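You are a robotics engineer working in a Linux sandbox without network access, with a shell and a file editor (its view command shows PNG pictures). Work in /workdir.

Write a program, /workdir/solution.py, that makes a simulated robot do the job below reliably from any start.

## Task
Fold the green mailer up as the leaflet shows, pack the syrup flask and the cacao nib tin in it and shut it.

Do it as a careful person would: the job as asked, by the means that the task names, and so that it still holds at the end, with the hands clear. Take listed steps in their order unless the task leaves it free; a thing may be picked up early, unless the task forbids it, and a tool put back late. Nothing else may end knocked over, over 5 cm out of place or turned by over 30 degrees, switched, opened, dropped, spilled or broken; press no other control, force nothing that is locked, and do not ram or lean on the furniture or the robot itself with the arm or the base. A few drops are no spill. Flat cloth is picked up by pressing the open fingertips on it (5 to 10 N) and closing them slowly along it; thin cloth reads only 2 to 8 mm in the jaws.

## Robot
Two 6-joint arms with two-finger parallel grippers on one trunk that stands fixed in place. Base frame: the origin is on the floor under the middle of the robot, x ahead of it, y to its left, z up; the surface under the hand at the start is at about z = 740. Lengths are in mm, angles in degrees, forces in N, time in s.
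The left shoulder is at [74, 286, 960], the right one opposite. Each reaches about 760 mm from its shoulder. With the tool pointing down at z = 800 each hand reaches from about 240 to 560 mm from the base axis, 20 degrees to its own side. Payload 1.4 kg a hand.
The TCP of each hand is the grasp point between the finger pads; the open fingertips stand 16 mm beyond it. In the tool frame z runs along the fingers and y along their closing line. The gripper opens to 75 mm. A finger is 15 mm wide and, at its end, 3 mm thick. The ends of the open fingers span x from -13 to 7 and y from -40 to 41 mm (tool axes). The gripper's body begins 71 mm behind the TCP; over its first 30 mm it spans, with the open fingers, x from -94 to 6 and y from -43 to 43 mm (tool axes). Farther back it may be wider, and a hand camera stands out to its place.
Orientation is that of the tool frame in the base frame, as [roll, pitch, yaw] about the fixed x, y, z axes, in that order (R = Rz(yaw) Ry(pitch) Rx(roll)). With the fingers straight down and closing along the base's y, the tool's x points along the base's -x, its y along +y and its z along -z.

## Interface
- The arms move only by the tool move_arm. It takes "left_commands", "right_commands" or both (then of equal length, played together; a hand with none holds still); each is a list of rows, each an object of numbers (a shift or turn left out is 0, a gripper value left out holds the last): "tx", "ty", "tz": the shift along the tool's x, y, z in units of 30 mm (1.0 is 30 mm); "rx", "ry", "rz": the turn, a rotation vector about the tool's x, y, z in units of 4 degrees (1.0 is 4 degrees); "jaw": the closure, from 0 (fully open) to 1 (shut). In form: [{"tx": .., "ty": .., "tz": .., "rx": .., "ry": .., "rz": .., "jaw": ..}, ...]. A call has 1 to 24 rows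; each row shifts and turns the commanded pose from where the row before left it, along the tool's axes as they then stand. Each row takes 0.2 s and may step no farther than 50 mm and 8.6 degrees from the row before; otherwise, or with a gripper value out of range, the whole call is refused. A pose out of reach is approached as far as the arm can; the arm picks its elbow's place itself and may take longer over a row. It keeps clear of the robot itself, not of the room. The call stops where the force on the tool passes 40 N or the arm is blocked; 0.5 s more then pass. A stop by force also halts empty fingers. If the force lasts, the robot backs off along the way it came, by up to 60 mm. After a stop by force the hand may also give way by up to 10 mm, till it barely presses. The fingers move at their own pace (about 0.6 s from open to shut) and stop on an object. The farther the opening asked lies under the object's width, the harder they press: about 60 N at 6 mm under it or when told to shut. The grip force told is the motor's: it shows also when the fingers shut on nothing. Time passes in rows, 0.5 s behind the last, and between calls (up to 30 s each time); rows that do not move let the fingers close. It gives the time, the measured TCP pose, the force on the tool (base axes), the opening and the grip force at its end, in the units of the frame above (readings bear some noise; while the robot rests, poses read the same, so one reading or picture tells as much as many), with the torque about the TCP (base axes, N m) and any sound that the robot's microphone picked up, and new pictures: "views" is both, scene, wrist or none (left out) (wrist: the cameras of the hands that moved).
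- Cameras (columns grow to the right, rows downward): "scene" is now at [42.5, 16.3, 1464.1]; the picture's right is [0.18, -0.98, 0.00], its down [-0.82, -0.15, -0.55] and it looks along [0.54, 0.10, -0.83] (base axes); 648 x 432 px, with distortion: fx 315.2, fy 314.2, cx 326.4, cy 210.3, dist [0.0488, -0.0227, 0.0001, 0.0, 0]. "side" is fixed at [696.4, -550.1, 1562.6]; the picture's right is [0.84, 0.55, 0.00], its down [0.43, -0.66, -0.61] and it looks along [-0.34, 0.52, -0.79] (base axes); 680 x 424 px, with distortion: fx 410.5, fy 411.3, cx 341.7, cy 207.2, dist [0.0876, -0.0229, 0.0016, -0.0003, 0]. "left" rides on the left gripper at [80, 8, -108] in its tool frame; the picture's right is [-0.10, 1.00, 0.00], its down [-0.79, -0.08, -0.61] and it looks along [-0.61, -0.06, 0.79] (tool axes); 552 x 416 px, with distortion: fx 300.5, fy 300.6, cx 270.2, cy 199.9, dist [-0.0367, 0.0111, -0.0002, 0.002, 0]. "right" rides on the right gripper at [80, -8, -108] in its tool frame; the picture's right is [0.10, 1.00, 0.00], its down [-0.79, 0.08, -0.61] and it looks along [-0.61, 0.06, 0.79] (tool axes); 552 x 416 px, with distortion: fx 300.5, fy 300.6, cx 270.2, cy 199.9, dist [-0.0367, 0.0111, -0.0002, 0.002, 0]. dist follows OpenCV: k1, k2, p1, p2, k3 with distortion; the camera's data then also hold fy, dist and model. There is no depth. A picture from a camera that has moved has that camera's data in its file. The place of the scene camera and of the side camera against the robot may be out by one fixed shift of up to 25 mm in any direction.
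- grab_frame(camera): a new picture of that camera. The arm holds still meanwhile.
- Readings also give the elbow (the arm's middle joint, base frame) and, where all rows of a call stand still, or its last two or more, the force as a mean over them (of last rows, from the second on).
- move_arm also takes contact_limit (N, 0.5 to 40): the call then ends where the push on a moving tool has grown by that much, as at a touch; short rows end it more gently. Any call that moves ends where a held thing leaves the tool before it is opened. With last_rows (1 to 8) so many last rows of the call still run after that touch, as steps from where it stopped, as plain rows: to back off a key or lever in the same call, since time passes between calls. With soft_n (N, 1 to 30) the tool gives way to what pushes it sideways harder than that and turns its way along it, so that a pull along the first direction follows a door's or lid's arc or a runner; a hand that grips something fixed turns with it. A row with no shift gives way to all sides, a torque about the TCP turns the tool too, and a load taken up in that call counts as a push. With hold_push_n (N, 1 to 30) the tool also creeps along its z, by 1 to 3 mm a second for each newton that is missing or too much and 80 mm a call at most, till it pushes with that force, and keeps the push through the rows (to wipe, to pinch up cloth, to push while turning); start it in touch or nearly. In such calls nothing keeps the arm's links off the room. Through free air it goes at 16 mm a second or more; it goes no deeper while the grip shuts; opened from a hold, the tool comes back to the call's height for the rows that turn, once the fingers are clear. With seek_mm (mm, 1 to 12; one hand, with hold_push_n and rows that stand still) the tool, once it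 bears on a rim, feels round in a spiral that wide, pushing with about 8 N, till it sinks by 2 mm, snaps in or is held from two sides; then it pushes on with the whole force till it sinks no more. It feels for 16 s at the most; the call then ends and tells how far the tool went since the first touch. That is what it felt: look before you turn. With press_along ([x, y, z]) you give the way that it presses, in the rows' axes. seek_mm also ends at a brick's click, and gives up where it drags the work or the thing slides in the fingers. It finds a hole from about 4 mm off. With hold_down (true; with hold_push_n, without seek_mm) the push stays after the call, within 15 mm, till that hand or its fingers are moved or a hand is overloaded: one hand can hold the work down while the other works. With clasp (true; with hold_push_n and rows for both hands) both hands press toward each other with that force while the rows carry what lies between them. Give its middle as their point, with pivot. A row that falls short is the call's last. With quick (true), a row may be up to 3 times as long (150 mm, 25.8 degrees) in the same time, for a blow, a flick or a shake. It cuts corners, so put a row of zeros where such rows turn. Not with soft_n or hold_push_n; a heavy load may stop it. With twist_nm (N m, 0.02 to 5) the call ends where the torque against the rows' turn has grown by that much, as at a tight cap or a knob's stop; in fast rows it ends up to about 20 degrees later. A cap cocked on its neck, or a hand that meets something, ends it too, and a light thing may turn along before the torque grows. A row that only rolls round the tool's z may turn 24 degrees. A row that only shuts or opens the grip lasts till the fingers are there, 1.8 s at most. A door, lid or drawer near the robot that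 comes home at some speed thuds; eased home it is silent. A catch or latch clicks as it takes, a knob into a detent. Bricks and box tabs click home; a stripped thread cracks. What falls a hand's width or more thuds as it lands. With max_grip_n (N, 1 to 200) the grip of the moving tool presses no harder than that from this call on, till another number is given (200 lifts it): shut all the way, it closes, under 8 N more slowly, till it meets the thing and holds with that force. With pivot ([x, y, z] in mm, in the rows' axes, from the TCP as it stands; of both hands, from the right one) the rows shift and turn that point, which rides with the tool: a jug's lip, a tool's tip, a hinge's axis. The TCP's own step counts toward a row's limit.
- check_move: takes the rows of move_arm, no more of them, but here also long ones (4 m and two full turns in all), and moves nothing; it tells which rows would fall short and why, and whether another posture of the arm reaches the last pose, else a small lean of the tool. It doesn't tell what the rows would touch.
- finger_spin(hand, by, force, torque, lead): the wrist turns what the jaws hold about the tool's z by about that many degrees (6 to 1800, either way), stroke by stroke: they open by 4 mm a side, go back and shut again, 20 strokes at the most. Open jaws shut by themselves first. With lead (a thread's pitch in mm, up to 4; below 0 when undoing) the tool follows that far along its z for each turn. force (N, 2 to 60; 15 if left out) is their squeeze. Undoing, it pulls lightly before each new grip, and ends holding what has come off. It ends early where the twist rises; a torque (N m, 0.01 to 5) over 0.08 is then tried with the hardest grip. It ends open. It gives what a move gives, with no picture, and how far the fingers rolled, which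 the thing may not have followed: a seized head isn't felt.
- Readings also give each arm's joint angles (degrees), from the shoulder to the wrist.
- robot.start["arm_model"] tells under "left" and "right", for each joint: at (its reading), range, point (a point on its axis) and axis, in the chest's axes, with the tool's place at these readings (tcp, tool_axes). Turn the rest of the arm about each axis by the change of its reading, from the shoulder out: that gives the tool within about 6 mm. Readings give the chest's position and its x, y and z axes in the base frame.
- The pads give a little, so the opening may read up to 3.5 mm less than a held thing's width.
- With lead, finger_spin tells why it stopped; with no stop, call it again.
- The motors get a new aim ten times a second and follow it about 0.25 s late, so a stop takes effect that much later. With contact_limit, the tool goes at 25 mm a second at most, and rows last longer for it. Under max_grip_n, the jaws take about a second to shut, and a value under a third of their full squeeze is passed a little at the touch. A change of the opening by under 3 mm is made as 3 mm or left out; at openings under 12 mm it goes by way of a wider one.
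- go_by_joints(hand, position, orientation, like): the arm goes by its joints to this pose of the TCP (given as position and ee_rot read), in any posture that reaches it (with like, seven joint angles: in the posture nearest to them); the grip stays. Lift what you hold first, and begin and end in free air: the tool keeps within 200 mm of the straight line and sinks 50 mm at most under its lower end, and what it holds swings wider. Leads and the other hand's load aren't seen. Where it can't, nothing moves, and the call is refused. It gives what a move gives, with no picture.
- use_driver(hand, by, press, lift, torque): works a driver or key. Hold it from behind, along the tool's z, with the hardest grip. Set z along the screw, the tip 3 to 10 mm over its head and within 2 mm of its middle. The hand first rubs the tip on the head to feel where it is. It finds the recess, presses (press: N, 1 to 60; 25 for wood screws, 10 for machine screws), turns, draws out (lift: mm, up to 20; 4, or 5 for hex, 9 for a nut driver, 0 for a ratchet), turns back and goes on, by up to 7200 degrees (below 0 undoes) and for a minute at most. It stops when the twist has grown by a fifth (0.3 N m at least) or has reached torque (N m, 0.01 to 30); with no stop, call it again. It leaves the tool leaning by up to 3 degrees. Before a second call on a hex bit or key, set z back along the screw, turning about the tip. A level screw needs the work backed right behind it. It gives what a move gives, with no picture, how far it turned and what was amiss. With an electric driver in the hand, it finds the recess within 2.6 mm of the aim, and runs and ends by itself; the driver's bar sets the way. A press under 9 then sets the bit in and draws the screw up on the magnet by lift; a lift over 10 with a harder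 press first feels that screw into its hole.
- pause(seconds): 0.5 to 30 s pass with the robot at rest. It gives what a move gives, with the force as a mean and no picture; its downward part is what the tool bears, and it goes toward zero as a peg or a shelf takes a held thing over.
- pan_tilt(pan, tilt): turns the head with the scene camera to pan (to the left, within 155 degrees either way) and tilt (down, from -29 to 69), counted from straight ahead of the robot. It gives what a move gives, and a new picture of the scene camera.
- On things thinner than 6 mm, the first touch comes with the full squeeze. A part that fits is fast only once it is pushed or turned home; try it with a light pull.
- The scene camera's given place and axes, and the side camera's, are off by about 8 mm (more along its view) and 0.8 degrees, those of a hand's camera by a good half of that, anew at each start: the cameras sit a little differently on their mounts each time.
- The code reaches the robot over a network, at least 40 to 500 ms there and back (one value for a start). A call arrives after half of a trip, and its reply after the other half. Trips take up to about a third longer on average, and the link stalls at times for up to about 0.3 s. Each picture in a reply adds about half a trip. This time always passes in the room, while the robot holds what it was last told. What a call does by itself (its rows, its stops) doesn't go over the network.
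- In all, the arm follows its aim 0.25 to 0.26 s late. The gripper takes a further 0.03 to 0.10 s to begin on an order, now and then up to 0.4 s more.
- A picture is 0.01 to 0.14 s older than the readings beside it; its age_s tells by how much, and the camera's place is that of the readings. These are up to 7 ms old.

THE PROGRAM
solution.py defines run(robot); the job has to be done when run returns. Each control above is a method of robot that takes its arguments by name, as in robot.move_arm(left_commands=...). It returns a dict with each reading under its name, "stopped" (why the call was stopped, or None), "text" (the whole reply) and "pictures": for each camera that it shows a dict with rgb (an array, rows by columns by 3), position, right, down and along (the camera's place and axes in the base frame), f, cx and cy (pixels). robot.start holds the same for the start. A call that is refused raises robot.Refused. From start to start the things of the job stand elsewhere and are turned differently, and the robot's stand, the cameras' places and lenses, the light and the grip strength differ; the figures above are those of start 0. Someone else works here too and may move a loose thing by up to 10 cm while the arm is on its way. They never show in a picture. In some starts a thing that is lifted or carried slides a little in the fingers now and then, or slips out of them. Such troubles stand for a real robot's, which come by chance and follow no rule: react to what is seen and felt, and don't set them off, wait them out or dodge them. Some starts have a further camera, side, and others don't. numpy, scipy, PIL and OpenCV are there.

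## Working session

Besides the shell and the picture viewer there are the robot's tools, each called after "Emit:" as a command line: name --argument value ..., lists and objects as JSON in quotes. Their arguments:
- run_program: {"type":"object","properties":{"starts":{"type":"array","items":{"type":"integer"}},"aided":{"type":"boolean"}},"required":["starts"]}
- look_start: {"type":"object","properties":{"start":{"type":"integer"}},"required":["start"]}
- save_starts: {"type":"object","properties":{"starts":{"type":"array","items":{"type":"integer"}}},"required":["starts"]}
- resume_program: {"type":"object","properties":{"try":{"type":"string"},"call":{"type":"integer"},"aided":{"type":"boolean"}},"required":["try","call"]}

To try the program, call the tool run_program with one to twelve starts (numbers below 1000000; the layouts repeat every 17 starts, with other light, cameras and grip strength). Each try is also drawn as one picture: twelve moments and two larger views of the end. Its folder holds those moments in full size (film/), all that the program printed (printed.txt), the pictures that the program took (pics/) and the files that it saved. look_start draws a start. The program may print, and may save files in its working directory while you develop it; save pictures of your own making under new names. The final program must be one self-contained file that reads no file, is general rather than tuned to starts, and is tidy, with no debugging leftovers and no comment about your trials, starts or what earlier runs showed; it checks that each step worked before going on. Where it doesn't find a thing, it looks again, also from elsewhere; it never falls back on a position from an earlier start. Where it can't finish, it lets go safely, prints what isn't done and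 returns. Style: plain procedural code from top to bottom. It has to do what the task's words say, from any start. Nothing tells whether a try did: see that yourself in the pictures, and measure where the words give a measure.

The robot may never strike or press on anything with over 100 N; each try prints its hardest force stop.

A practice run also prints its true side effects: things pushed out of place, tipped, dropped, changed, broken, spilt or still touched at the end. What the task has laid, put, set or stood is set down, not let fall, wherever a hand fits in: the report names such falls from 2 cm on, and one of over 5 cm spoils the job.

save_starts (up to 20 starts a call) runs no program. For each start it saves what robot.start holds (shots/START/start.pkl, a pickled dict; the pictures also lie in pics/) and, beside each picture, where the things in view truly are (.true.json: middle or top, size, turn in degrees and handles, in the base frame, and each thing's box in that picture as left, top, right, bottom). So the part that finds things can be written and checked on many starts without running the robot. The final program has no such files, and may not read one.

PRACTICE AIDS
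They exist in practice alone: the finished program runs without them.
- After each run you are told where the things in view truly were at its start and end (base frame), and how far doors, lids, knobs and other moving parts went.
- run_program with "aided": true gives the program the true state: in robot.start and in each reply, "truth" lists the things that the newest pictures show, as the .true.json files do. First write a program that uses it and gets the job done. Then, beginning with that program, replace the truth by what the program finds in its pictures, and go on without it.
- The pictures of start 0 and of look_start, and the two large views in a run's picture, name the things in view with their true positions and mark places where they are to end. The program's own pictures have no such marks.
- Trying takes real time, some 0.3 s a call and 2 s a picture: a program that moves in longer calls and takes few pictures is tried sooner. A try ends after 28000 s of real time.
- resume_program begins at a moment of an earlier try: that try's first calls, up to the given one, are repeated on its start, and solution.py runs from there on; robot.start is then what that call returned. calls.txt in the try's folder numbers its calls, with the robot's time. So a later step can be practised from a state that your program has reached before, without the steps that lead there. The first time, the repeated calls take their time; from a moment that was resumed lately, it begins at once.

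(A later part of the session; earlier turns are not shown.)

```bash
cd /workdir; python3 dry.py 1 3:8 2>&1 | cut -c1-200 | head -100 | grep -v "boxl -0.6 f+1.1 left_front_ear [0-9]*$"; cat smoke.py | head -40; python3 smoke.py 2>&1 | tail -5
```

```text
18 t44 lift_blank 253 r 12 | boxr -1.2 f-1.2 right_lining 11
19 t46 lift_blank 256 l 6 | boxl -3.4 body front 5 | boxr -1.2 f-1.2 right_lining 0
20 t48 lift_blank 257 l 7 | boxl -7.2 f+1.3 front 0 | boxr -1.2 f-1.2 right_lining 0
21 t49 lift_blank 262 r 3 | boxl -3.4 body front 0
22 t54 lift_blank 263 r 17 | boxl -3.4 body front 0
23 t57 fold_back_wall 283 l 13 | boxl -0.4 f+1.1 front 12
24 t61 fold_back_wall 285 l 15 | boxl -0.4 f-1.1 front 14 | far -605
25 t64 fold_back_wall 286 l 14 | boxl -0.4 f+1.1 front 13 | boxplate 6.2 left_lining 
26 t66 fold_back_wall 287 l 2 | boxl 3.6 f+1.1 front 0 | boxplate 6.2 left_lining 
27 t68 fold_front_wall 303 l 10 | boxl 3.6 f+1.1 front 1 | boxplate 6.2 left_lining 
28 t70 fold_front_wall 304 l 4 | boxl -0.4 f+1.1 front 0 | boxplate 6.2 left_lining 
29 t73 fold_front_wall 306 l 10 | plate 3.3 cam  l 3 | boxl -0.4 f-1.2 front 9 | far -613
30 t75 fold_front_wall 309 l 7 | boxl -0.4 f-1.1 front 6 | far -613
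31 t79 fold_front_wall 310 l 15 | boxl -0.4 f+1.2 front 14
== 3 raise_end_walls True t85 calls 34 [368.   5. -90.]
== 4 straighten (368, 0, -90) (14, 20, 4) True t85 calls 34 [368.   5. -90.]
37 t96 sweep_ear 370 l 19 | boxl 2.1 f+1.1 left_back_ear 18
== 5 fold_ears left True t121 calls 46 [368.   5. -90.]
48 t127 hold 344 l 10 | boxl 1.2 f+1.3 left_back_ear 9
49 t131 sweep_ear 370 r 19 | boxl 1.2 f+1.3 left_back_ear 0 | boxr 1.5 f-1.1 right_back_ear 18
50 t134 sweep_ear 372 r 11 | boxl 0.4 f+1.3 left_back_ear 10
51 t136 sweep_ear 373 r 6 | boxl 1.1 f+1.4 left_back_ear 5
52 t139 sweep_ear 374 r 11 | boxl 0.2 f+1.3 left_back_ear 10
53 t142 sweep_ear 370 r 9 | boxl 1.2 f+1.3 left_back_ear 8
54 t145 sweep_ear 372 r 11 | boxl 1.2 f+1.3 left_back_ear 10
55 t147 sweep_ear 373 r 6 | boxl 1.2 f+1.3 left_back_ear 5
56 t150 sweep_ear 374 r 11 | boxl 1.2 f+1.3 left_back_ear 10
== 6 fold_ears right True t156 calls 58 [368.   5. -90.]
60 t162 hold 344 l 10 | boxl 1.2 f+1.3 left_back_ear 9
61 t164 scoop 218 r 8 | boxl 1.2 f+1.3 left_back_ear 1
62 t166 scoop 219 r 5 | boxl 1.2 f+1.3 left_back_ear 0
63 t169 scoop 221 r 9 | boxl 1.2 f+1.3 left_back_ear 0
64 t171 scoop 223 r 9 | boxl 1.2 f+1.3 left_back_ear 0
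65 t174 scoop 225 r 9 | boxl 1.2 f+1.3 left_back_ear 0
66 t175 scoop 228 r 1 | boxl 1.2 f+1.3 left_back_ear 0
67 t177 raise_door 409 r 5 | boxl 1.2 f+1.3 left_back_ear 4 | boxr -11.4 f-1.2 right_lining 4
68 t180 raise_door 410 r 12 | hands 10.7 body f+1.0 11 | boxl 1.2 f+1.3 left_back_ear 11 | boxr -1.9 f+1.1 right_lining 11
69 t184 crease_right_wall 419 r 14 | boxl 1.2 f+1.3 left_back_ear 13
== 7 crease_right_wall True t189 calls 71 [368.   5. -90.]
76 t202 draw_wall 436 l 6 | boxl -0.9 f-1.1 left_back_ear 5
77 t204 draw_wall 438 l 6 | boxl 1.7 f-1.1 left_back_ear 5
80 t209 draw_wall 436 l 5 | boxl -0.7 f+1.1 left_front_ear 4
81 t211 draw_wall 438 l 4 | boxl 1.7 f+1.1 left_front_ear 3
87 t221 stand_end_walls 454 l 6 | boxl -1.1 f-1.1 left_back_ear 5
88 t223 stand_end_walls 459 l 5 | boxl -0.4 f+1.1 left_front_ear 4
89 t224 stand_end_walls 459 l 3 | boxl -0.8 f+1.1 left_front_ear 2
93 t233 wrap 499 r 8 | boxl -0.6 f+1.1 left_front_ear 7 | boxr 3.6 f-1.1 right_wall 7
94 t235 wrap 504 r 8 | boxl -0.6 f+1.1 left_front_ear 7 | boxr 1.4 f-1.3 right_wall 7
95 t236 wrap 505 r 1 | boxl -0.6 f+1.1 left_front_ear 0 | boxr 1.4 f-1.3 right_wall 0
96 t238 wrap 508 r 6 | boxl -0.6 f+1.1 left_front_ear 5 | boxr -1.9 f+1.2 right_lining 5
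97 t241 sink_tabs 525 r 7 | plate 11.1 cam  r 6 | boxl -0.6 f+1.1 left_front_ear 0 | boxr -1.9 f+1.2 right_lining 0
98 t242 sink_tabs 527 r 5 | plate 11.1 cam  r 0 | boxl -0.6 f+1.1 left_front_ear 0 | boxr -1.9 f+1.2 right_lining 0
99 t244 sink_tabs 527 r 5 | plate 11.1 cam  r 0 | boxl -0.6 f+1.1 left_front_ear 0 | boxr -1.9 f+1.2 right_lining 0
100 t246 sink_tabs 527 r 5 | plate 11.1 cam  r 0 | boxl -0.6 f+1.1 left_front_ear 0 | boxr -1.9 f+1.2 right_lining 0
104 t257 seat_wall 538 r 14 | boxl -0.6 f+1.1 left_front_ear 1 | boxr 0.3 f-1.1 right_top 13
105 t261 seat_wall 539 r 15 | boxl -0.6 f+1.1 left_front_ear 0 | boxr 1.1 f-1.1 right_top 0
106 t263 close_right_wall 579 l 6 | ik 7 l [ 14  33 127   4  47 110] 5 | boxl -1.9 f-1.1 left_back_ear 3
107 t266 close_right_wall 580 l 10 | ik 8 l [ 13  25 126  12  44 109] 1
== 8 close_right_wall True t268 calls 108 [368.   5. -90.]
The mailer is folded, packed and shut.
import pickle,os,numpy as np
from scipy.spatial.transform import Rotation
st=pickle.load(open('shots/1/start.pkl','rb')); G={'__name__':'x'}; src=open('solution.py').read(); os.chdir('drydir'); os.system('rm -f out.txt'); exec(compile(src,'solution.py','exec'),G); S=G['S']
class F:
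    start=st
    def __getattr__(s,n):
        def f(**k):
            r=dict(st)
            for h in ('left','right'):
                p,R=S['command'][h]; r[h+'_position']=list(p-16*R[:,2]); r[h+'_ee_rot']=list(Rotation.from_matrix(R).as_euler('xyz',degrees=True))
            return r
        return f
G['run'](F())
Not done: finding the mailer, making room round the flask, making room round the tin, raising the front and back wall, setting the mailer straight, folding the left ears in, folding the right ears in, creasing the right wall, rolling the right wall over, rolling the left wall over, packing the flask, packing the tin, folding the wings, folding the tuck flap, shutting the lid. 
```

Emit:
run_program --starts '[102,105,106,109,110,111,113,114]' --aided true

```text
start 102: the program ran to its end; ended at 406 s after 209 calls; force stops 0; side effects: none; picture: runs/048_start102/film.png
truly, at the start (base frame, mm): green mailer middle [317.0, -108.0, 741.0], turned -82.0 degrees; syrup flask middle [333.0, 226.0, 751.0], turned 20.0 degrees; green mailer inside top [321.0, -107.0, 743.0], turned -82.0 degrees; cacao nib tin middle [545.0, -312.0, 750.0], turned -115.0 degrees; green mailer left inner wall middle [288.0, 93.0, 741.0], turned to 0.0 degrees (shut 90.0, open 0.0); green mailer left wall top middle [293.0, 56.0, 741.0], turned to 0.0 degrees (shut 90.0, open 0.0); green mailer left outer wall middle [299.0, 19.0, 741.0], turned to -0.0 degrees (shut 90.0, open 0.0); green mailer left front ear middle [212.0, -7.0, 741.0], turned to -0.0 degrees (shut 90.0, open 0.0); green mailer left back ear middle [389.0, 19.0, 741.0], turned to 0.0 degrees (shut 90.0, open 0.0); green mailer front wall middle [228.0, -121.0, 741.0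], turned to 0.0 degrees (shut 90.0, open 0.0); green mailer left lid wing middle [480.0, 25.0, 741.0], turned to 0.0 degrees (shut 90.0, open 0.0); green mailer back wall middle [408.0, -95.0, 741.0], turned to -0.0 degrees (shut 90.0, open 0.0); green mailer right inner wall middle [347.0, -309.0, 741.0], turned to 0.0 degrees (shut 90.0, open 0.0); green mailer right wall top middle [342.0, -272.0, 741.0], turned to 0.0 degrees (shut 90.0, open 0.0); green mailer lid middle [496.0, -82.0, 741.0], turned to -0.0 degrees (shut 90.0, open 0.0); green mailer right front ear middle [246.0, -235.0, 741.0], turned to -0.0 degrees (shut 90.0, open 0.0)
truly, at the end (base frame, mm): green mailer middle [323.0, -13.0, 741.0], turned -107.0 degrees; syrup flask middle [345.0, 417.0, 751.0], turned 56.0 degrees; green mailer inside top [327.0, -14.0, 743.0], turned -107.0 degrees; cacao nib tin middle [435.0, -429.0, 750.0], turned -129.0 degrees; green mailer right inner wall middle [279.0, -164.0, 831.0], turned to -1.0 degrees (shut 90.0, open 0.0); green mailer right wall top middle [285.0, -142.0, 801.0], turned to -1.2 degrees (shut 90.0, open 0.0); green mailer right lid wing middle [417.0, -153.0, 842.0], turned to 0.1 degrees (shut 90.0, open 0.0); green mailer left inner wall middle [381.0, 182.0, 742.0], turned to 0.1 degrees (shut 90.0, open 0.0); green mailer right outer wall middle [291.0, -121.0, 770.0], turned to 55.2 degrees (shut 90.0, open 0.0); green mailer right back ear middle [350.0, -119.0, 783.0], turned to 80.5 degrees (shut 90.0, open 0.0); green mailer left wall top middle [370.0, 146.0, 742.0], turned to -0.1 degrees (shut 90.0, open 0.0); green mailer left front ear middle [307.0, 95.0, 781.0], turned to 68.1 degrees (shut 90.0, open 0.0); green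 mailer right front ear middle [254.0, -89.0, 781.0], turned to 84.8 degrees (shut 90.0, open 0.0); green mailer left outer wall middle [360.0, 110.0, 742.0], turned to 0.1 degrees (shut 90.0, open 0.0); green mailer left back ear middle [408.0, 69.0, 781.0], turned to 60.5 degrees (shut 90.0, open 0.0); green mailer left lid wing middle [478.0, 53.0, 841.0], turned to -0.8 degrees (shut 90.0, open 0.0)
truly, parts that move: green mailer left inner wall turns from 90 (shut) to 0 (open) degrees: 0 at the start, 0 to 0.1 on the way, 0.1 at the end; green mailer left wall top turns from 90 (shut) to 0 (open) degrees: 0 at the start, -0.1 to 0.1 on the way, -0.1 at the end; green mailer left outer wall turns from 90 (shut) to 0 (open) degrees: -0 at the start, -1.8 to 0.5 on the way, 0.1 at the end; green mailer left front ear turns from 90 (shut) to 0 (open) degrees: -0 at the start, -1.4 to 160.3 on the way, 68.1 at the end; green mailer left back ear turns from 90 (shut) to 0 (open) degrees: 0 at the start, -0.1 to 153.4 on the way, 60.5 at the end; green mailer front wall turns from 90 (shut) to 0 (open) degrees: 0 at the start, -10.4 to 136.7 on the way, 69.3 at the end; green mailer left lid wing turns from 90 (shut) to 0 (open) degrees: 0 at the start, -0.8 to 1 on the way, -0.8 at the end; green mailer back wall turns from 90 (shut) to 0 (open) degrees: -0 at the start, -0 to 136.8 on the way, 54.1 at the end
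Not done: rolling the right wall over, rolling the left wall over, packing the flask, packing the tin, folding the wings, folding the tuck flap, shutting the lid. a place is out of reach

start 105: the program ran to its end; ended at 728 s after 329 calls; force stops 0; side effects: none; picture: runs/048_start105/film.png
truly, at the start (base frame, mm): green mailer middle [391.0, 128.0, 741.0], turned -64.0 degrees; syrup flask middle [420.0, 501.0, 751.0], turned 136.0 degrees; green mailer inside top [395.0, 129.0, 743.0], turned -64.0 degrees; cacao nib tin middle [582.0, -126.0, 750.0], turned 146.0 degrees; green mailer left outer wall middle [336.0, 243.0, 741.0], turned to -0.0 degrees (shut 90.0, open 0.0); green mailer left wall top middle [319.0, 277.0, 741.0], turned to 0.0 degrees (shut 90.0, open 0.0); green mailer left front ear middle [261.0, 192.0, 741.0], turned to -0.0 degrees (shut 90.0, open 0.0); green mailer left inner wall middle [303.0, 311.0, 741.0], turned to 0.0 degrees (shut 90.0, open 0.0); green mailer left back ear middle [422.0, 270.0, 741.0], turned to 0.0 degrees (shut 90.0, open 0.0); green mailer front wall middle [310.0, 88.0, 741.0], turned to 0.0 degrees (shut 90.0, open 0.0); green mailer back wall middle [473.0, 167.0, 741.0], turned to -0.0 degrees (shut 90.0, open 0.0); green mailer left lid wing middle [507.0, 303.0, 741.0], turned to 0.0 degrees (shut 90.0, open 0.0); green mailer lid middle [554.0, 206.0, 741.0], turned to -0.0 degrees (shut 90.0, open 0.0); green mailer right front ear middle [361.0, -15.0, 741.0], turned to -0.0 degrees (shut 90.0, open 0.0); green mailer right outer wall middle [447.0, 12.0, 741.0], turned to -0.0 degrees (shut 90.0, open 0.0); green mailer right back ear middle [522.0, 63.0,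 741.0], turned to 0.0 degrees (shut 90.0, open 0.0)
truly, at the end (base frame, mm): green mailer middle [386.0, -6.0, 741.0], turned -89.0 degrees; syrup flask middle [415.0, 13.0, 754.0], turned 91.0 degrees; green mailer inside top [390.0, -5.0, 743.0], turned -89.0 degrees; cacao nib tin middle [414.0, -1.0, 775.0], turned -89.0 degrees; green mailer right wall top middle [387.0, -96.0, 810.0], turned to 90.7 degrees (shut 90.0, open 0.0); green mailer left wall top middle [385.0, 85.0, 810.0], turned to 91.0 degrees (shut 90.0, open 0.0); green mailer left front ear middle [353.0, 84.0, 775.0], turned to 89.5 degrees (shut 90.0, open 0.0); green mailer right outer wall middle [387.0, -99.0, 776.0], turned to 89.6 degrees (shut 90.0, open 0.0); green mailer left outer wall middle [385.0, 88.0, 776.0], turned to 89.6 degrees (shut 90.0, open 0.0); green mailer right inner wall middle [387.0, -92.0, 776.0], turned to 88.7 degrees (shut 90.0, open 0.0); green mailer right lid wing middle [389.0, -86.0, 783.0], turned to 92.7 degrees (shut 90.0, open 0.0); green mailer left inner wall middle [385.0, 81.0, 776.0], turned to 88.4 degrees (shut 90.0, open 0.0); green mailer left lid wing middle [387.0, 75.0, 783.0], turned to 93.1 degrees (shut 90.0, open 0.0); green mailer right back ear middle [418.0, -95.0, 774.0], turned to 89.5 degrees (shut 90.0, open 0.0); green mailer left back ear middle [416.0, 85.0, 774.0], turned to 89.5 degrees (shut 90.0, open 0.0); green mailer lid middle [387.0, -6.0, 808.0], turned to 91.4 degrees (shut 90.0, open 0.0)
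truly, parts that move: green mailer left outer wall turns from 90 (shut) to 0 (open) degrees: -0 at the start, -1.8 to 90.4 on the way, 89.6 at the end; green mailer left wall top turns from 90 (shut) to 0 (open) degrees: 0 at the start, 0 to 99.5 on the way, 91 at the end; green mailer left front ear turns from 90 (shut) to 0 (open) degrees: -0 at the start, -1.3 to 161.9 on the way, 89.5 at the end; green mailer left inner wall turns from 90 (shut) to 0 (open) degrees: 0 at the start, 0 to 108.1 on the way, 88.4 at the end; green mailer left back ear turns from 90 (shut) to 0 (open) degrees: 0 at the start, -0.4 to 153.7 on the way, 89.5 at the end; green mailer front wall turns from 90 (shut) to 0 (open) degrees: 0 at the start, -9.5 to 136.7 on the way, 89.3 at the end; green mailer back wall turns from 90 (shut) to 0 (open) degrees: -0 at the start, -0 to 137 on the way, 91.1 at the end; green mailer left lid wing turns from 90 (shut) to 0 (open) degrees: 0 at the start, -0.7 to 172 on the way, 93.1 at the end
The mailer is folded, packed and shut.

start 106: the program ran to its end; ended at 584 s after 272 calls; force stops 0; side effects: none; picture: runs/048_start106/film.png
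truly, at the start (base frame, mm): green mailer middle [297.0, 15.0, 741.0], turned -111.0 degrees; syrup flask middle [303.0, 419.0, 751.0], turned -60.0 degrees; green mailer inside top [301.0, 13.0, 743.0], turned -111.0 degrees; cacao nib tin middle [442.0, -244.0, 750.0], turned 65.0 degrees; green mailer left wall top middle [355.0, 170.0, 741.0], turned to 0.0 degrees (shut 90.0, open 0.0); green mailer left inner wall middle [369.0, 205.0, 741.0], turned to 0.0 degrees (shut 90.0, open 0.0); green mailer left outer wall middle [342.0, 135.0, 741.0], turned to -0.0 degrees (shut 90.0, open 0.0); green mailer left front ear middle [254.0, 154.0, 741.0], turned to -0.0 degrees (shut 90.0, open 0.0); green mailer left back ear middle [422.0, 91.0, 741.0], turned to 0.0 degrees (shut 90.0, open 0.0); green mailer left lid wing middle [504.0, 52.0, 741.0], turned to 0.0 degrees (shut 90.0, open 0.0); green mailer front wall middle [212.0, 47.0, 741.0], turned to 0.0 degrees (shut 90.0, open 0.0); green mailer back wall middle [382.0, -17.0, 741.0], turned to -0.0 degrees (shut 90.0, open 0.0); green mailer lid middle [466.0, -49.0, 741.0], turned to -0.0 degrees (shut 90.0, open 0.0); green mailer right inner wall middle [226.0, -175.0, 741.0], turned to 0.0 degrees (shut 90.0, open 0.0); green mailer right wall top middle [239.0, -140.0, 741.0], turned to 0.0 degrees (shut 90.0, open 0.0); green mailer right outer wall middle [252.0, -105.0, 741.0], turned to -0.0 degrees (shut 90.0, open 0.0)
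truly, at the end (base frame, mm): green mailer middle [339.0, -4.0, 741.0], turned -98.0 degrees; syrup flask middle [303.0, 419.0, 751.0], turned -60.0 degrees; green mailer inside top [343.0, -4.0, 743.0], turned -98.0 degrees; cacao nib tin middle [440.0, -424.0, 750.0], turned 43.0 degrees; green mailer right inner wall middle [317.0, -155.0, 834.0], turned to -1.4 degrees (shut 90.0, open 0.0); green mailer right wall top middle [320.0, -134.0, 803.0], turned to -1.3 degrees (shut 90.0, open 0.0); green mailer left inner wall middle [368.0, 197.0, 743.0], turned to 0.3 degrees (shut 90.0, open 0.0); green mailer left wall top middle [362.0, 160.0, 742.0], turned to 0.4 degrees (shut 90.0, open 0.0); green mailer right lid wing middle [444.0, -127.0, 847.0], turned to 0.0 degrees (shut 90.0, open 0.0); green mailer left front ear middle [308.0, 102.0, 780.0], turned to 66.5 degrees (shut 90.0, open 0.0); green mailer right outer wall middle [323.0, -114.0, 771.0], turned to 58.3 degrees (shut 90.0, open 0.0); green mailer left outer wall middle [357.0, 123.0, 742.0], turned to 0.3 degrees (shut 90.0, open 0.0); green mailer right back ear middle [378.0, -102.0, 783.0], turned to 85.8 degrees (shut 90.0, open 0.0); green mailer right front ear middle [283.0, -88.0, 781.0], turned to 86.3 degrees (shut 90.0, open 0.0); green mailer left back ear middle [408.0, 89.0, 781.0], turned to 61.8 degrees (shut 90.0, open 0.0); green mailer left lid wing middle [475.0, 86.0, 847.0], turned to -0.5 degrees (shut 90.0, open 0.0)
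truly, parts that move: green mailer left wall top turns from 90 (shut) to 0 (open) degrees: 0 at the start, 0 to 0.5 on the way, 0.4 at the end; green mailer left inner wall turns from 90 (shut) to 0 (open) degrees: 0 at the start, 0 to 0.3 on the way, 0.3 at the end; green mailer left outer wall turns from 90 (shut) to 0 (open) degrees: -0 at the start, -1.5 to 3.5 on the way, 0.3 at the end; green mailer left front ear turns from 90 (shut) to 0 (open) degrees: -0 at the start, -1.7 to 162.4 on the way, 66.5 at the end; green mailer left back ear turns from 90 (shut) to 0 (open) degrees: 0 at the start, -0.4 to 154.4 on the way, 61.8 at the end; green mailer left lid wing turns from 90 (shut) to 0 (open) degrees: 0 at the start, -0.5 to 1.2 on the way, -0.5 at the end; green mailer front wall turns from 90 (shut) to 0 (open) degrees: 0 at the start, -3.4 to 137.3 on the way, 70.7 at the end; green mailer back wall turns from 90 (shut) to 0 (open) degrees: -0 at the start, -0 to 136.8 on the way, 58.5 at the end
Not done: rolling the right wall over, rolling the left wall over, packing the flask, packing the tin, folding the wings, folding the tuck flap, shutting the lid. a place is out of reach

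start 109: the program ran to its end; ended at 650 s after 326 calls; force stops 0; side effects: none; picture: runs/048_start109/film.png
truly, at the start (base frame, mm): green mailer middle [277.0, -43.0, 741.0], turned -84.0 degrees; syrup flask middle [414.0, 305.0, 751.0], turned 117.0 degrees; green mailer inside top [281.0, -42.0, 743.0], turned -84.0 degrees; cacao nib tin middle [386.0, -382.0, 750.0], turned 68.0 degrees; green mailer left back ear middle [355.0, 81.0, 741.0], turned to 0.0 degrees (shut 90.0, open 0.0); green mailer left outer wall middle [264.0, 85.0, 741.0], turned to -0.0 degrees (shut 90.0, open 0.0); green mailer left wall top middle [260.0, 122.0, 741.0], turned to 0.0 degrees (shut 90.0, open 0.0); green mailer left inner wall middle [257.0, 159.0, 741.0], turned to 0.0 degrees (shut 90.0, open 0.0); green mailer left lid wing middle [446.0, 83.0, 741.0], turned to 0.0 degrees (shut 90.0, open 0.0); green mailer right wall top middle [294.0, -208.0, 741.0], turned to 0.0 degrees (shut 90.0, open 0.0); green mailer right back ear middle [378.0, -148.0, 741.0], turned to 0.0 degrees (shut 90.0, open 0.0); green mailer right inner wall middle [298.0, -245.0, 741.0], turned to 0.0 degrees (shut 90.0, open 0.0); green mailer right outer wall middle [290.0, -170.0, 741.0], turned to -0.0 degrees (shut 90.0, open 0.0); green mailer back wall middle [368.0, -33.0, 741.0], turned to -0.0 degrees (shut 90.0, open 0.0); green mailer left front ear middle [176.0, 63.0, 741.0], turned to -0.0 degrees (shut 90.0, open 0.0); green mailer right lid wing middle [468.0, -131.0, 741.0], turned to 0.0 degrees (shut 90.0, open 0.0)
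truly, at the end (base frame, mm): green mailer middle [387.0, -2.0, 741.0], turned -89.0 degrees; green mailer inside top [391.0, -2.0, 743.0], turned -89.0 degrees; cacao nib tin middle [415.0, -3.0, 775.0], turned 91.0 degrees; green mailer right wall top middle [388.0, -92.0, 811.0], turned to 90.0 degrees (shut 90.0, open 0.0); green mailer left wall top middle [385.0, 88.0, 810.0], turned to 91.2 degrees (shut 90.0, open 0.0); green mailer right front ear middle [356.0, -93.0, 775.0], turned to 89.5 degrees (shut 90.0, open 0.0); green mailer left front ear middle [353.0, 87.0, 775.0], turned to 89.5 degrees (shut 90.0, open 0.0); green mailer right outer wall middle [388.0, -96.0, 776.0], turned to 89.6 degrees (shut 90.0, open 0.0); green mailer left outer wall middle [385.0, 91.0, 776.0], turned to 89.6 degrees (shut 90.0, open 0.0); green mailer right inner wall middle [388.0, -89.0, 777.0], turned to 89.4 degrees (shut 90.0, open 0.0); green mailer left inner wall middle [385.0, 84.0, 776.0], turned to 88.2 degrees (shut 90.0, open 0.0); green mailer right lid wing middle [389.0, -83.0, 783.0], turned to 92.7 degrees (shut 90.0, open 0.0); green mailer left lid wing middle [387.0, 78.0, 783.0], turned to 93.2 degrees (shut 90.0, open 0.0); green mailer left back ear middle [416.0, 88.0, 774.0], turned to 89.5 degrees (shut 90.0, open 0.0); green mailer right back ear middle [419.0, -92.0, 774.0], turned to 89.5 degrees (shut 90.0, open 0.0); green mailer lid middle [387.0, -2.0, 808.0], turned to 91.3 degrees (shut 90.0, open 0.0)
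truly, parts that move: green mailer left back ear turns from 90 (shut) to 0 (open) degrees: 0 at the start, -0.5 to 156.8 on the way, 89.5 at the end; green mailer left outer wall turns from 90 (shut) to 0 (open) degrees: -0 at the start, -1.6 to 90.4 on the way, 89.6 at the end; green mailer left wall top turns from 90 (shut) to 0 (open) degrees: 0 at the start, -0.9 to 99.5 on the way, 91.2 at the end; green mailer left inner wall turns from 90 (shut) to 0 (open) degrees: 0 at the start, -1 to 107.3 on the way, 88.2 at the end; green mailer left lid wing turns from 90 (shut) to 0 (open) degrees: 0 at the start, -1.1 to 172 on the way, 93.2 at the end; green mailer right wall top turns from 90 (shut) to 0 (open) degrees: 0 at the start, -4.3 to 98.1 on the way, 90 at the end; green mailer right back ear turns from 90 (shut) to 0 (open) degrees: 0 at the start, 0 to 156.7 on the way, 89.5 at the end; green mailer right inner wall turns from 90 (shut) to 0 (open) degrees: 0 at the start, -3.8 to 110.6 on the way, 89.4 at the end
The mailer is folded, packed and shut.

start 110: the program ran to its end; ended at 750 s after 359 calls; force stops 0; side effects: none; picture: runs/048_start110/film.png
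truly, at the start (base frame, mm): green mailer middle [375.0, 32.0, 741.0], turned -60.0 degrees; syrup flask middle [312.0, 325.0, 751.0], turned 49.0 degrees; green mailer inside top [378.0, 34.0, 743.0], turned -60.0 degrees; cacao nib tin middle [437.0, -292.0, 750.0], turned -7.0 degrees; green mailer right front ear middle [356.0, -113.0, 741.0], turned to -0.0 degrees (shut 90.0, open 0.0); green mailer front wall middle [296.0, -14.0, 741.0], turned to 0.0 degrees (shut 90.0, open 0.0); green mailer left outer wall middle [310.0, 142.0, 741.0], turned to -0.0 degrees (shut 90.0, open 0.0); green mailer left wall top middle [291.0, 175.0, 741.0], turned to 0.0 degrees (shut 90.0, open 0.0); green mailer right outer wall middle [440.0, -79.0, 741.0], turned to -0.0 degrees (shut 90.0, open 0.0); green mailer left inner wall middle [272.0, 207.0, 741.0], turned to 0.0 degrees (shut 90.0, open 0.0); green mailer right wall top middle [459.0, -111.0, 741.0], turned to 0.0 degrees (shut 90.0, open 0.0); green mailer left front ear middle [239.0, 86.0, 741.0], turned to -0.0 degrees (shut 90.0, open 0.0); green mailer left back ear middle [394.0, 176.0, 741.0], turned to 0.0 degrees (shut 90.0, open 0.0); green mailer right inner wall middle [478.0, -143.0, 741.0], turned to 0.0 degrees (shut 90.0, open 0.0); green mailer back wall middle [453.0, 78.0, 741.0], turned to -0.0 degrees (shut 90.0, open 0.0); green mailer right back ear middle [510.0, -22.0, 741.0], turned to 0.0 degrees (shut 90.0, open 0.0)
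truly, at the end (base frame, mm): green mailer middle [382.0, 3.0, 741.0], turned -93.0 degrees; green mailer left wall top middle [387.0, 93.0, 810.0], turned to 91.4 degrees (shut 90.0, open 0.0); green mailer right wall top middle [377.0, -87.0, 810.0], turned to 90.9 degrees (shut 90.0, open 0.0); green mailer left outer wall middle [387.0, 96.0, 776.0], turned to 89.6 degrees (shut 90.0, open 0.0); green mailer left inner wall middle [387.0, 89.0, 776.0], turned to 88.0 degrees (shut 90.0, open 0.0); green mailer left lid wing middle [388.0, 83.0, 783.0], turned to 93.5 degrees (shut 90.0, open 0.0); green mailer right outer wall middle [377.0, -91.0, 776.0], turned to 89.6 degrees (shut 90.0, open 0.0); green mailer right inner wall middle [378.0, -83.0, 776.0], turned to 88.5 degrees (shut 90.0, open 0.0); green mailer right lid wing middle [380.0, -78.0, 783.0], turned to 92.9 degrees (shut 90.0, open 0.0); green mailer lid middle [383.0, 3.0, 808.0], turned to 91.4 degrees (shut 90.0, open 0.0); green mailer front wall middle [326.0, 6.0, 776.0], turned to 89.3 degrees (shut 90.0, open 0.0); green mailer back wall middle [438.0, 0.0, 776.0], turned to 91.0 degrees (shut 90.0, open 0.0)
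truly, parts that move: green mailer right front ear turns from 90 (shut) to 0 (open) degrees: -0 at the start, -3.2 to 161.8 on the way, 89.5 at the end; green mailer front wall turns from 90 (shut) to 0 (open) degrees: 0 at the start, -10.2 to 136.8 on the way, 89.3 at the end; green mailer left outer wall turns from 90 (shut) to 0 (open) degrees: -0 at the start, -1.7 to 90.4 on the way, 89.6 at the end; green mailer left wall top turns from 90 (shut) to 0 (open) degrees: 0 at the start, -1.3 to 99.6 on the way, 91.4 at the end; green mailer right outer wall turns from 90 (shut) to 0 (open) degrees: -0 at the start, -0 to 120.3 on the way, 89.6 at the end; green mailer left inner wall turns from 90 (shut) to 0 (open) degrees: 0 at the start, -1.1 to 109.7 on the way, 88 at the end; green mailer right wall top turns from 90 (shut) to 0 (open) degrees: 0 at the start, -2.6 to 98.8 on the way, 90.9 at the end; green mailer left front ear turns from 90 (shut) to 0 (open) degrees: -0 at the start, -1.4 to 160.9 on the way, 89.5 at the end
Not done: shutting the lid. the end walls do not stand upright

start 111: the program ran to its end; ended at 501 s after 232 calls; force stops 0; side effects: none; picture: runs/048_start111/film.png
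truly, at the start (base frame, mm): green mailer middle [372.0, 40.0, 741.0], turned -87.0 degrees; syrup flask middle [417.0, 437.0, 751.0], turned -33.0 degrees; green mailer inside top [376.0, 41.0, 743.0], turned -87.0 degrees; cacao nib tin middle [338.0, -378.0, 750.0], turned -93.0 degrees; green mailer right front ear middle [289.0, -79.0, 741.0], turned to -0.0 degrees (shut 90.0, open 0.0); green mailer front wall middle [281.0, 36.0, 741.0], turned to 0.0 degrees (shut 90.0, open 0.0); green mailer right outer wall middle [379.0, -87.0, 741.0], turned to -0.0 degrees (shut 90.0, open 0.0); green mailer right wall top middle [381.0, -125.0, 741.0], turned to 0.0 degrees (shut 90.0, open 0.0); green mailer right inner wall middle [383.0, -162.0, 741.0], turned to 0.0 degrees (shut 90.0, open 0.0); green mailer right back ear middle [468.0, -70.0, 741.0], turned to 0.0 degrees (shut 90.0, open 0.0); green mailer left front ear middle [276.0, 151.0, 741.0], turned to -0.0 degrees (shut 90.0, open 0.0); green mailer back wall middle [463.0, 45.0, 741.0], turned to -0.0 degrees (shut 90.0, open 0.0); green mailer left outer wall middle [365.0, 168.0, 741.0], turned to -0.0 degrees (shut 90.0, open 0.0); green mailer left inner wall middle [361.0, 243.0, 741.0], turned to 0.0 degrees (shut 90.0, open 0.0); green mailer left wall top middle [363.0, 206.0, 741.0], turned to 0.0 degrees (shut 90.0, open 0.0); basil capsule middle [447.0, 845.0, 751.0], turned -90.0 degrees
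truly, at the end (base frame, mm): green mailer middle [371.0, 3.0, 741.0], turned -90.0 degrees; syrup flask middle [417.0, 437.0, 751.0], turned -33.0 degrees; green mailer inside top [375.0, 3.0, 743.0], turned -90.0 degrees; cacao nib tin middle [340.0, -423.0, 750.0], turned -100.0 degrees; green mailer right inner wall middle [372.0, -149.0, 834.0], turned to -1.3 degrees (shut 90.0, open 0.0); green mailer left inner wall middle [370.0, 206.0, 742.0], turned to -0.0 degrees (shut 90.0, open 0.0); green mailer right wall top middle [372.0, -128.0, 803.0], turned to -1.2 degrees (shut 90.0, open 0.0); green mailer left wall top middle [370.0, 169.0, 742.0], turned to 0.1 degrees (shut 90.0, open 0.0); green mailer left front ear middle [327.0, 95.0, 781.0], turned to 84.8 degrees (shut 90.0, open 0.0); green mailer left outer wall middle [370.0, 131.0, 742.0], turned to 0.0 degrees (shut 90.0, open 0.0); green mailer right outer wall middle [372.0, -108.0, 771.0], turned to 58.4 degrees (shut 90.0, open 0.0); green mailer right front ear middle [328.0, -88.0, 781.0], turned to 86.8 degrees (shut 90.0, open 0.0); green mailer left lid wing middle [478.0, 111.0, 854.0], turned to -0.6 degrees (shut 90.0, open 0.0); green mailer right lid wing middle [479.0, -104.0, 854.0], turned to 0.3 degrees (shut 90.0, open 0.0); green mailer left back ear middle [418.0, 96.0, 782.0], turned to 85.0 degrees (shut 90.0, open 0.0); green mailer right back ear middle [419.0, -89.0, 782.0], turned to 85.3 degrees (shut 90.0, open 0.0)
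truly, parts that move: green mailer right front ear turns from 90 (shut) to 0 (open) degrees: -0 at the start, -3.2 to 163.5 on the way, 86.8 at the end; green mailer front wall turns from 90 (shut) to 0 (open) degrees: 0 at the start, -9.6 to 137 on the way, 70.6 at the end; green mailer right outer wall turns from 90 (shut) to 0 (open) degrees: -0 at the start, -0 to 120.7 on the way, 58.4 at the end; green mailer right wall top turns from 90 (shut) to 0 (open) degrees: 0 at the start, -3.7 to 7.7 on the way, -1.2 at the end; green mailer right inner wall turns from 90 (shut) to 0 (open) degrees: 0 at the start, -3.3 to 8.2 on the way, -1.3 at the end; green mailer right back ear turns from 90 (shut) to 0 (open) degrees: 0 at the start, 0 to 160.7 on the way, 85.3 at the end; green mailer left front ear turns from 90 (shut) to 0 (open) degrees: -0 at the start, -1.5 to 162.9 on the way, 84.8 at the end; green mailer back wall turns from 90 (shut) to 0 (open) degrees: -0 at the start, -0 to 137 on the way, 65.7 at the end
Not done: rolling the right wall over, rolling the left wall over, packing the flask, packing the tin, folding the wings, folding the tuck flap, shutting the lid. the end walls do not stand upright

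start 113: the program ran to its end; ended at 559 s after 269 calls; force stops 0; side effects: none; picture: runs/048_start113/film.png
truly, at the start (base frame, mm): green mailer middle [455.0, -57.0, 741.0], turned -110.0 degrees; syrup flask middle [457.0, 288.0, 751.0], turned 9.0 degrees; green mailer inside top [458.0, -59.0, 743.0], turned -110.0 degrees; cacao nib tin middle [624.0, -358.0, 750.0], turned -148.0 degrees; green mailer left front ear middle [409.0, 81.0, 741.0], turned to -0.0 degrees (shut 90.0, open 0.0); green mailer front wall middle [369.0, -27.0, 741.0], turned to 0.0 degrees (shut 90.0, open 0.0); green mailer left outer wall middle [497.0, 63.0, 741.0], turned to -0.0 degrees (shut 90.0, open 0.0); green mailer left wall top middle [510.0, 99.0, 741.0], turned to 0.0 degrees (shut 90.0, open 0.0); green mailer left inner wall middle [523.0, 134.0, 741.0], turned to 0.0 degrees (shut 90.0, open 0.0); green mailer right front ear middle [331.0, -136.0, 741.0], turned to -0.0 degrees (shut 90.0, open 0.0); green mailer left back ear middle [578.0, 21.0, 741.0], turned to 0.0 degrees (shut 90.0, open 0.0); green mailer right outer wall middle [412.0, -178.0, 741.0], turned to -0.0 degrees (shut 90.0, open 0.0); green mailer back wall middle [540.0, -88.0, 741.0], turned to -0.0 degrees (shut 90.0, open 0.0); green mailer right wall top middle [399.0, -214.0, 741.0], turned to 0.0 degrees (shut 90.0, open 0.0); green mailer right inner wall middle [386.0, -249.0, 741.0], turned to 0.0 degrees (shut 90.0, open 0.0); green mailer right back ear middle [500.0, -196.0, 741.0], turned to 0.0 degrees (shut 90.0, open 0.0)
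truly, at the end (base frame, mm): green mailer middle [330.0, 5.0, 741.0], turned -92.0 degrees; syrup flask middle [435.0, 429.0, 751.0], turned 29.0 degrees; green mailer inside top [334.0, 5.0, 743.0], turned -92.0 degrees; cacao nib tin middle [440.0, -419.0, 750.0], turned -154.0 degrees; green mailer right inner wall middle [325.0, -149.0, 833.0], turned to -1.2 degrees (shut 90.0, open 0.0); green mailer left inner wall middle [337.0, 208.0, 742.0], turned to 0.5 degrees (shut 90.0, open 0.0); green mailer right wall top middle [325.0, -127.0, 802.0], turned to -1.2 degrees (shut 90.0, open 0.0); green mailer left wall top middle [336.0, 171.0, 742.0], turned to 0.3 degrees (shut 90.0, open 0.0); green mailer left front ear middle [289.0, 99.0, 781.0], turned to 84.9 degrees (shut 90.0, open 0.0); green mailer right outer wall middle [326.0, -107.0, 771.0], turned to 57.3 degrees (shut 90.0, open 0.0); green mailer left outer wall middle [335.0, 133.0, 742.0], turned to 0.1 degrees (shut 90.0, open 0.0); green mailer right lid wing middle [446.0, -106.0, 848.0], turned to 0.1 degrees (shut 90.0, open 0.0); green mailer right front ear middle [283.0, -84.0, 781.0], turned to 87.8 degrees (shut 90.0, open 0.0); green mailer left lid wing middle [454.0, 109.0, 848.0], turned to -0.7 degrees (shut 90.0, open 0.0); green mailer right back ear middle [379.0, -89.0, 783.0], turned to 83.7 degrees (shut 90.0, open 0.0); green mailer left back ear middle [385.0, 97.0, 783.0], turned to 82.3 degrees (shut 90.0, open 0.0)
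truly, parts that move: green mailer left front ear turns from 90 (shut) to 0 (open) degrees: -0 at the start, -1.6 to 163.5 on the way, 84.9 at the end; green mailer front wall turns from 90 (shut) to 0 (open) degrees: 0 at the start, -9.3 to 137.1 on the way, 70.4 at the end; green mailer left outer wall turns from 90 (shut) to 0 (open) degrees: -0 at the start, -1.8 to 2.4 on the way, 0.1 at the end; green mailer left wall top turns from 90 (shut) to 0 (open) degrees: 0 at the start, 0 to 1.8 on the way, 0.3 at the end; green mailer left inner wall turns from 90 (shut) to 0 (open) degrees: 0 at the start, 0 to 1.6 on the way, 0.5 at the end; green mailer right front ear turns from 90 (shut) to 0 (open) degrees: -0 at the start, -3.4 to 163.3 on the way, 87.8 at the end; green mailer left back ear turns from 90 (shut) to 0 (open) degrees: 0 at the start, -0.3 to 155.1 on the way, 82.3 at the end; green mailer right outer wall turns from 90 (shut) to 0 (open) degrees: -0 at the start, -0 to 121.5 on the way, 57.3 at the end
Not done: rolling the right wall over, rolling the left wall over, packing the flask, packing the tin, folding the wings, folding the tuck flap, shutting the lid. the end walls do not stand upright

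start 114: the program ran to its end; ended at 611 s after 325 calls; force stops 0; side effects: none; picture: runs/048_start114/film.png
truly, at the start (base frame, mm): green mailer middle [361.0, 14.0, 741.0], turned -73.0 degrees; syrup flask middle [465.0, 357.0, 751.0], turned 25.0 degrees; green mailer inside top [365.0, 15.0, 743.0], turned -73.0 degrees; cacao nib tin middle [450.0, -325.0, 750.0], turned 157.0 degrees; green mailer right front ear middle [310.0, -122.0, 741.0], turned to -0.0 degrees (shut 90.0, open 0.0); green mailer right outer wall middle [400.0, -108.0, 741.0], turned to -0.0 degrees (shut 90.0, open 0.0); green mailer right wall top middle [411.0, -144.0, 741.0], turned to 0.0 degrees (shut 90.0, open 0.0); green mailer front wall middle [275.0, -13.0, 741.0], turned to 0.0 degrees (shut 90.0, open 0.0); green mailer right inner wall middle [422.0, -179.0, 741.0], turned to 0.0 degrees (shut 90.0, open 0.0); green mailer right back ear middle [481.0, -69.0, 741.0], turned to 0.0 degrees (shut 90.0, open 0.0); green mailer back wall middle [448.0, 42.0, 741.0], turned to -0.0 degrees (shut 90.0, open 0.0); green mailer left front ear middle [241.0, 97.0, 741.0], turned to -0.0 degrees (shut 90.0, open 0.0); green mailer left inner wall middle [300.0, 208.0, 741.0], turned to 0.0 degrees (shut 90.0, open 0.0); green mailer left outer wall middle [323.0, 136.0, 741.0], turned to -0.0 degrees (shut 90.0, open 0.0); green mailer right lid wing middle [565.0, -34.0, 741.0], turned to 0.0 degrees (shut 90.0, open 0.0); green mailer left wall top middle [311.0, 172.0, 741.0], turned to 0.0 degrees (shut 90.0, open 0.0)
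truly, at the end (base frame, mm): green mailer middle [364.0, 0.0, 741.0], turned -87.0 degrees; syrup flask middle [450.0, 421.0, 751.0], turned 35.0 degrees; green mailer inside top [368.0, 0.0, 743.0], turned -87.0 degrees; cacao nib tin middle [435.0, -424.0, 750.0], turned 143.0 degrees; green mailer left inner wall middle [354.0, 203.0, 743.0], turned to 0.5 degrees (shut 90.0, open 0.0); green mailer right wall top middle [370.0, -127.0, 805.0], turned to 38.0 degrees (shut 90.0, open 0.0); green mailer left wall top middle [355.0, 165.0, 742.0], turned to 0.7 degrees (shut 90.0, open 0.0); green mailer right inner wall middle [368.0, -93.0, 814.0], turned to 72.3 degrees (shut 90.0, open 0.0); green mailer left front ear middle [315.0, 90.0, 781.0], turned to 84.6 degrees (shut 90.0, open 0.0); green mailer left lid wing middle [470.0, 113.0, 852.0], turned to -0.5 degrees (shut 90.0, open 0.0); green mailer left outer wall middle [357.0, 128.0, 742.0], turned to 0.5 degrees (shut 90.0, open 0.0); green mailer right front ear middle [324.0, -94.0, 781.0], turned to 85.5 degrees (shut 90.0, open 0.0); green mailer right outer wall middle [369.0, -111.0, 772.0], turned to 60.1 degrees (shut 90.0, open 0.0); green mailer left back ear middle [407.0, 95.0, 782.0], turned to 82.7 degrees (shut 90.0, open 0.0); green mailer right lid wing middle [480.0, -102.0, 852.0], turned to 0.0 degrees (shut 90.0, open 0.0); green mailer right back ear middle [417.0, -92.0, 782.0], turned to 79.2 degrees (shut 90.0, open 0.0)
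truly, parts that move: green mailer right front ear turns from 90 (shut) to 0 (open) degrees: -0 at the start, -3.5 to 162.9 on the way, 85.5 at the end; green mailer right outer wall turns from 90 (shut) to 0 (open) degrees: -0 at the start, -0 to 121 on the way, 60.1 at the end; green mailer right wall top turns from 90 (shut) to 0 (open) degrees: 0 at the start, -3.6 to 67.6 on the way, 38 at the end; green mailer front wall turns from 90 (shut) to 0 (open) degrees: 0 at the start, -3.5 to 137.4 on the way, 84.3 at the end; green mailer right inner wall turns from 90 (shut) to 0 (open) degrees: 0 at the start, -3.3 to 120.6 on the way, 72.3 at the end; green mailer right back ear turns from 90 (shut) to 0 (open) degrees: 0 at the start, 0 to 150.9 on the way, 79.2 at the end; green mailer back wall turns from 90 (shut) to 0 (open) degrees: -0 at the start, -0 to 136.9 on the way, 85.3 at the end; green mailer left front ear turns from 90 (shut) to 0 (open) degrees: -0 at the start, -1.8 to 165.1 on the way, 84.6 at the end
Not done: rolling the right wall over, rolling the left wall over, packing the flask, packing the tin, folding the wings, folding the tuck flap, shutting the lid. the end walls do not stand upright
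```

```bash
cd /workdir; for s in 105 109 110 111; do echo "#### $s"; awk '/== STAGE 8/{p=1} /== STAGE 9/{p=0} p{print}' runs/048_start$s/out.txt | grep -v "withdraw:\|RESEAT\|seat_wall\|park:" | sed 's/stand_end_walls/sew/; s/amiss/am/; s/cpu [0-9.]*//' | cut -c1-170 | grep -A100 "SURVEY close_right_wall:57[0-9]" | head -34; done
```

```text
#### 105
#### 109
#### 110
#### 111
```

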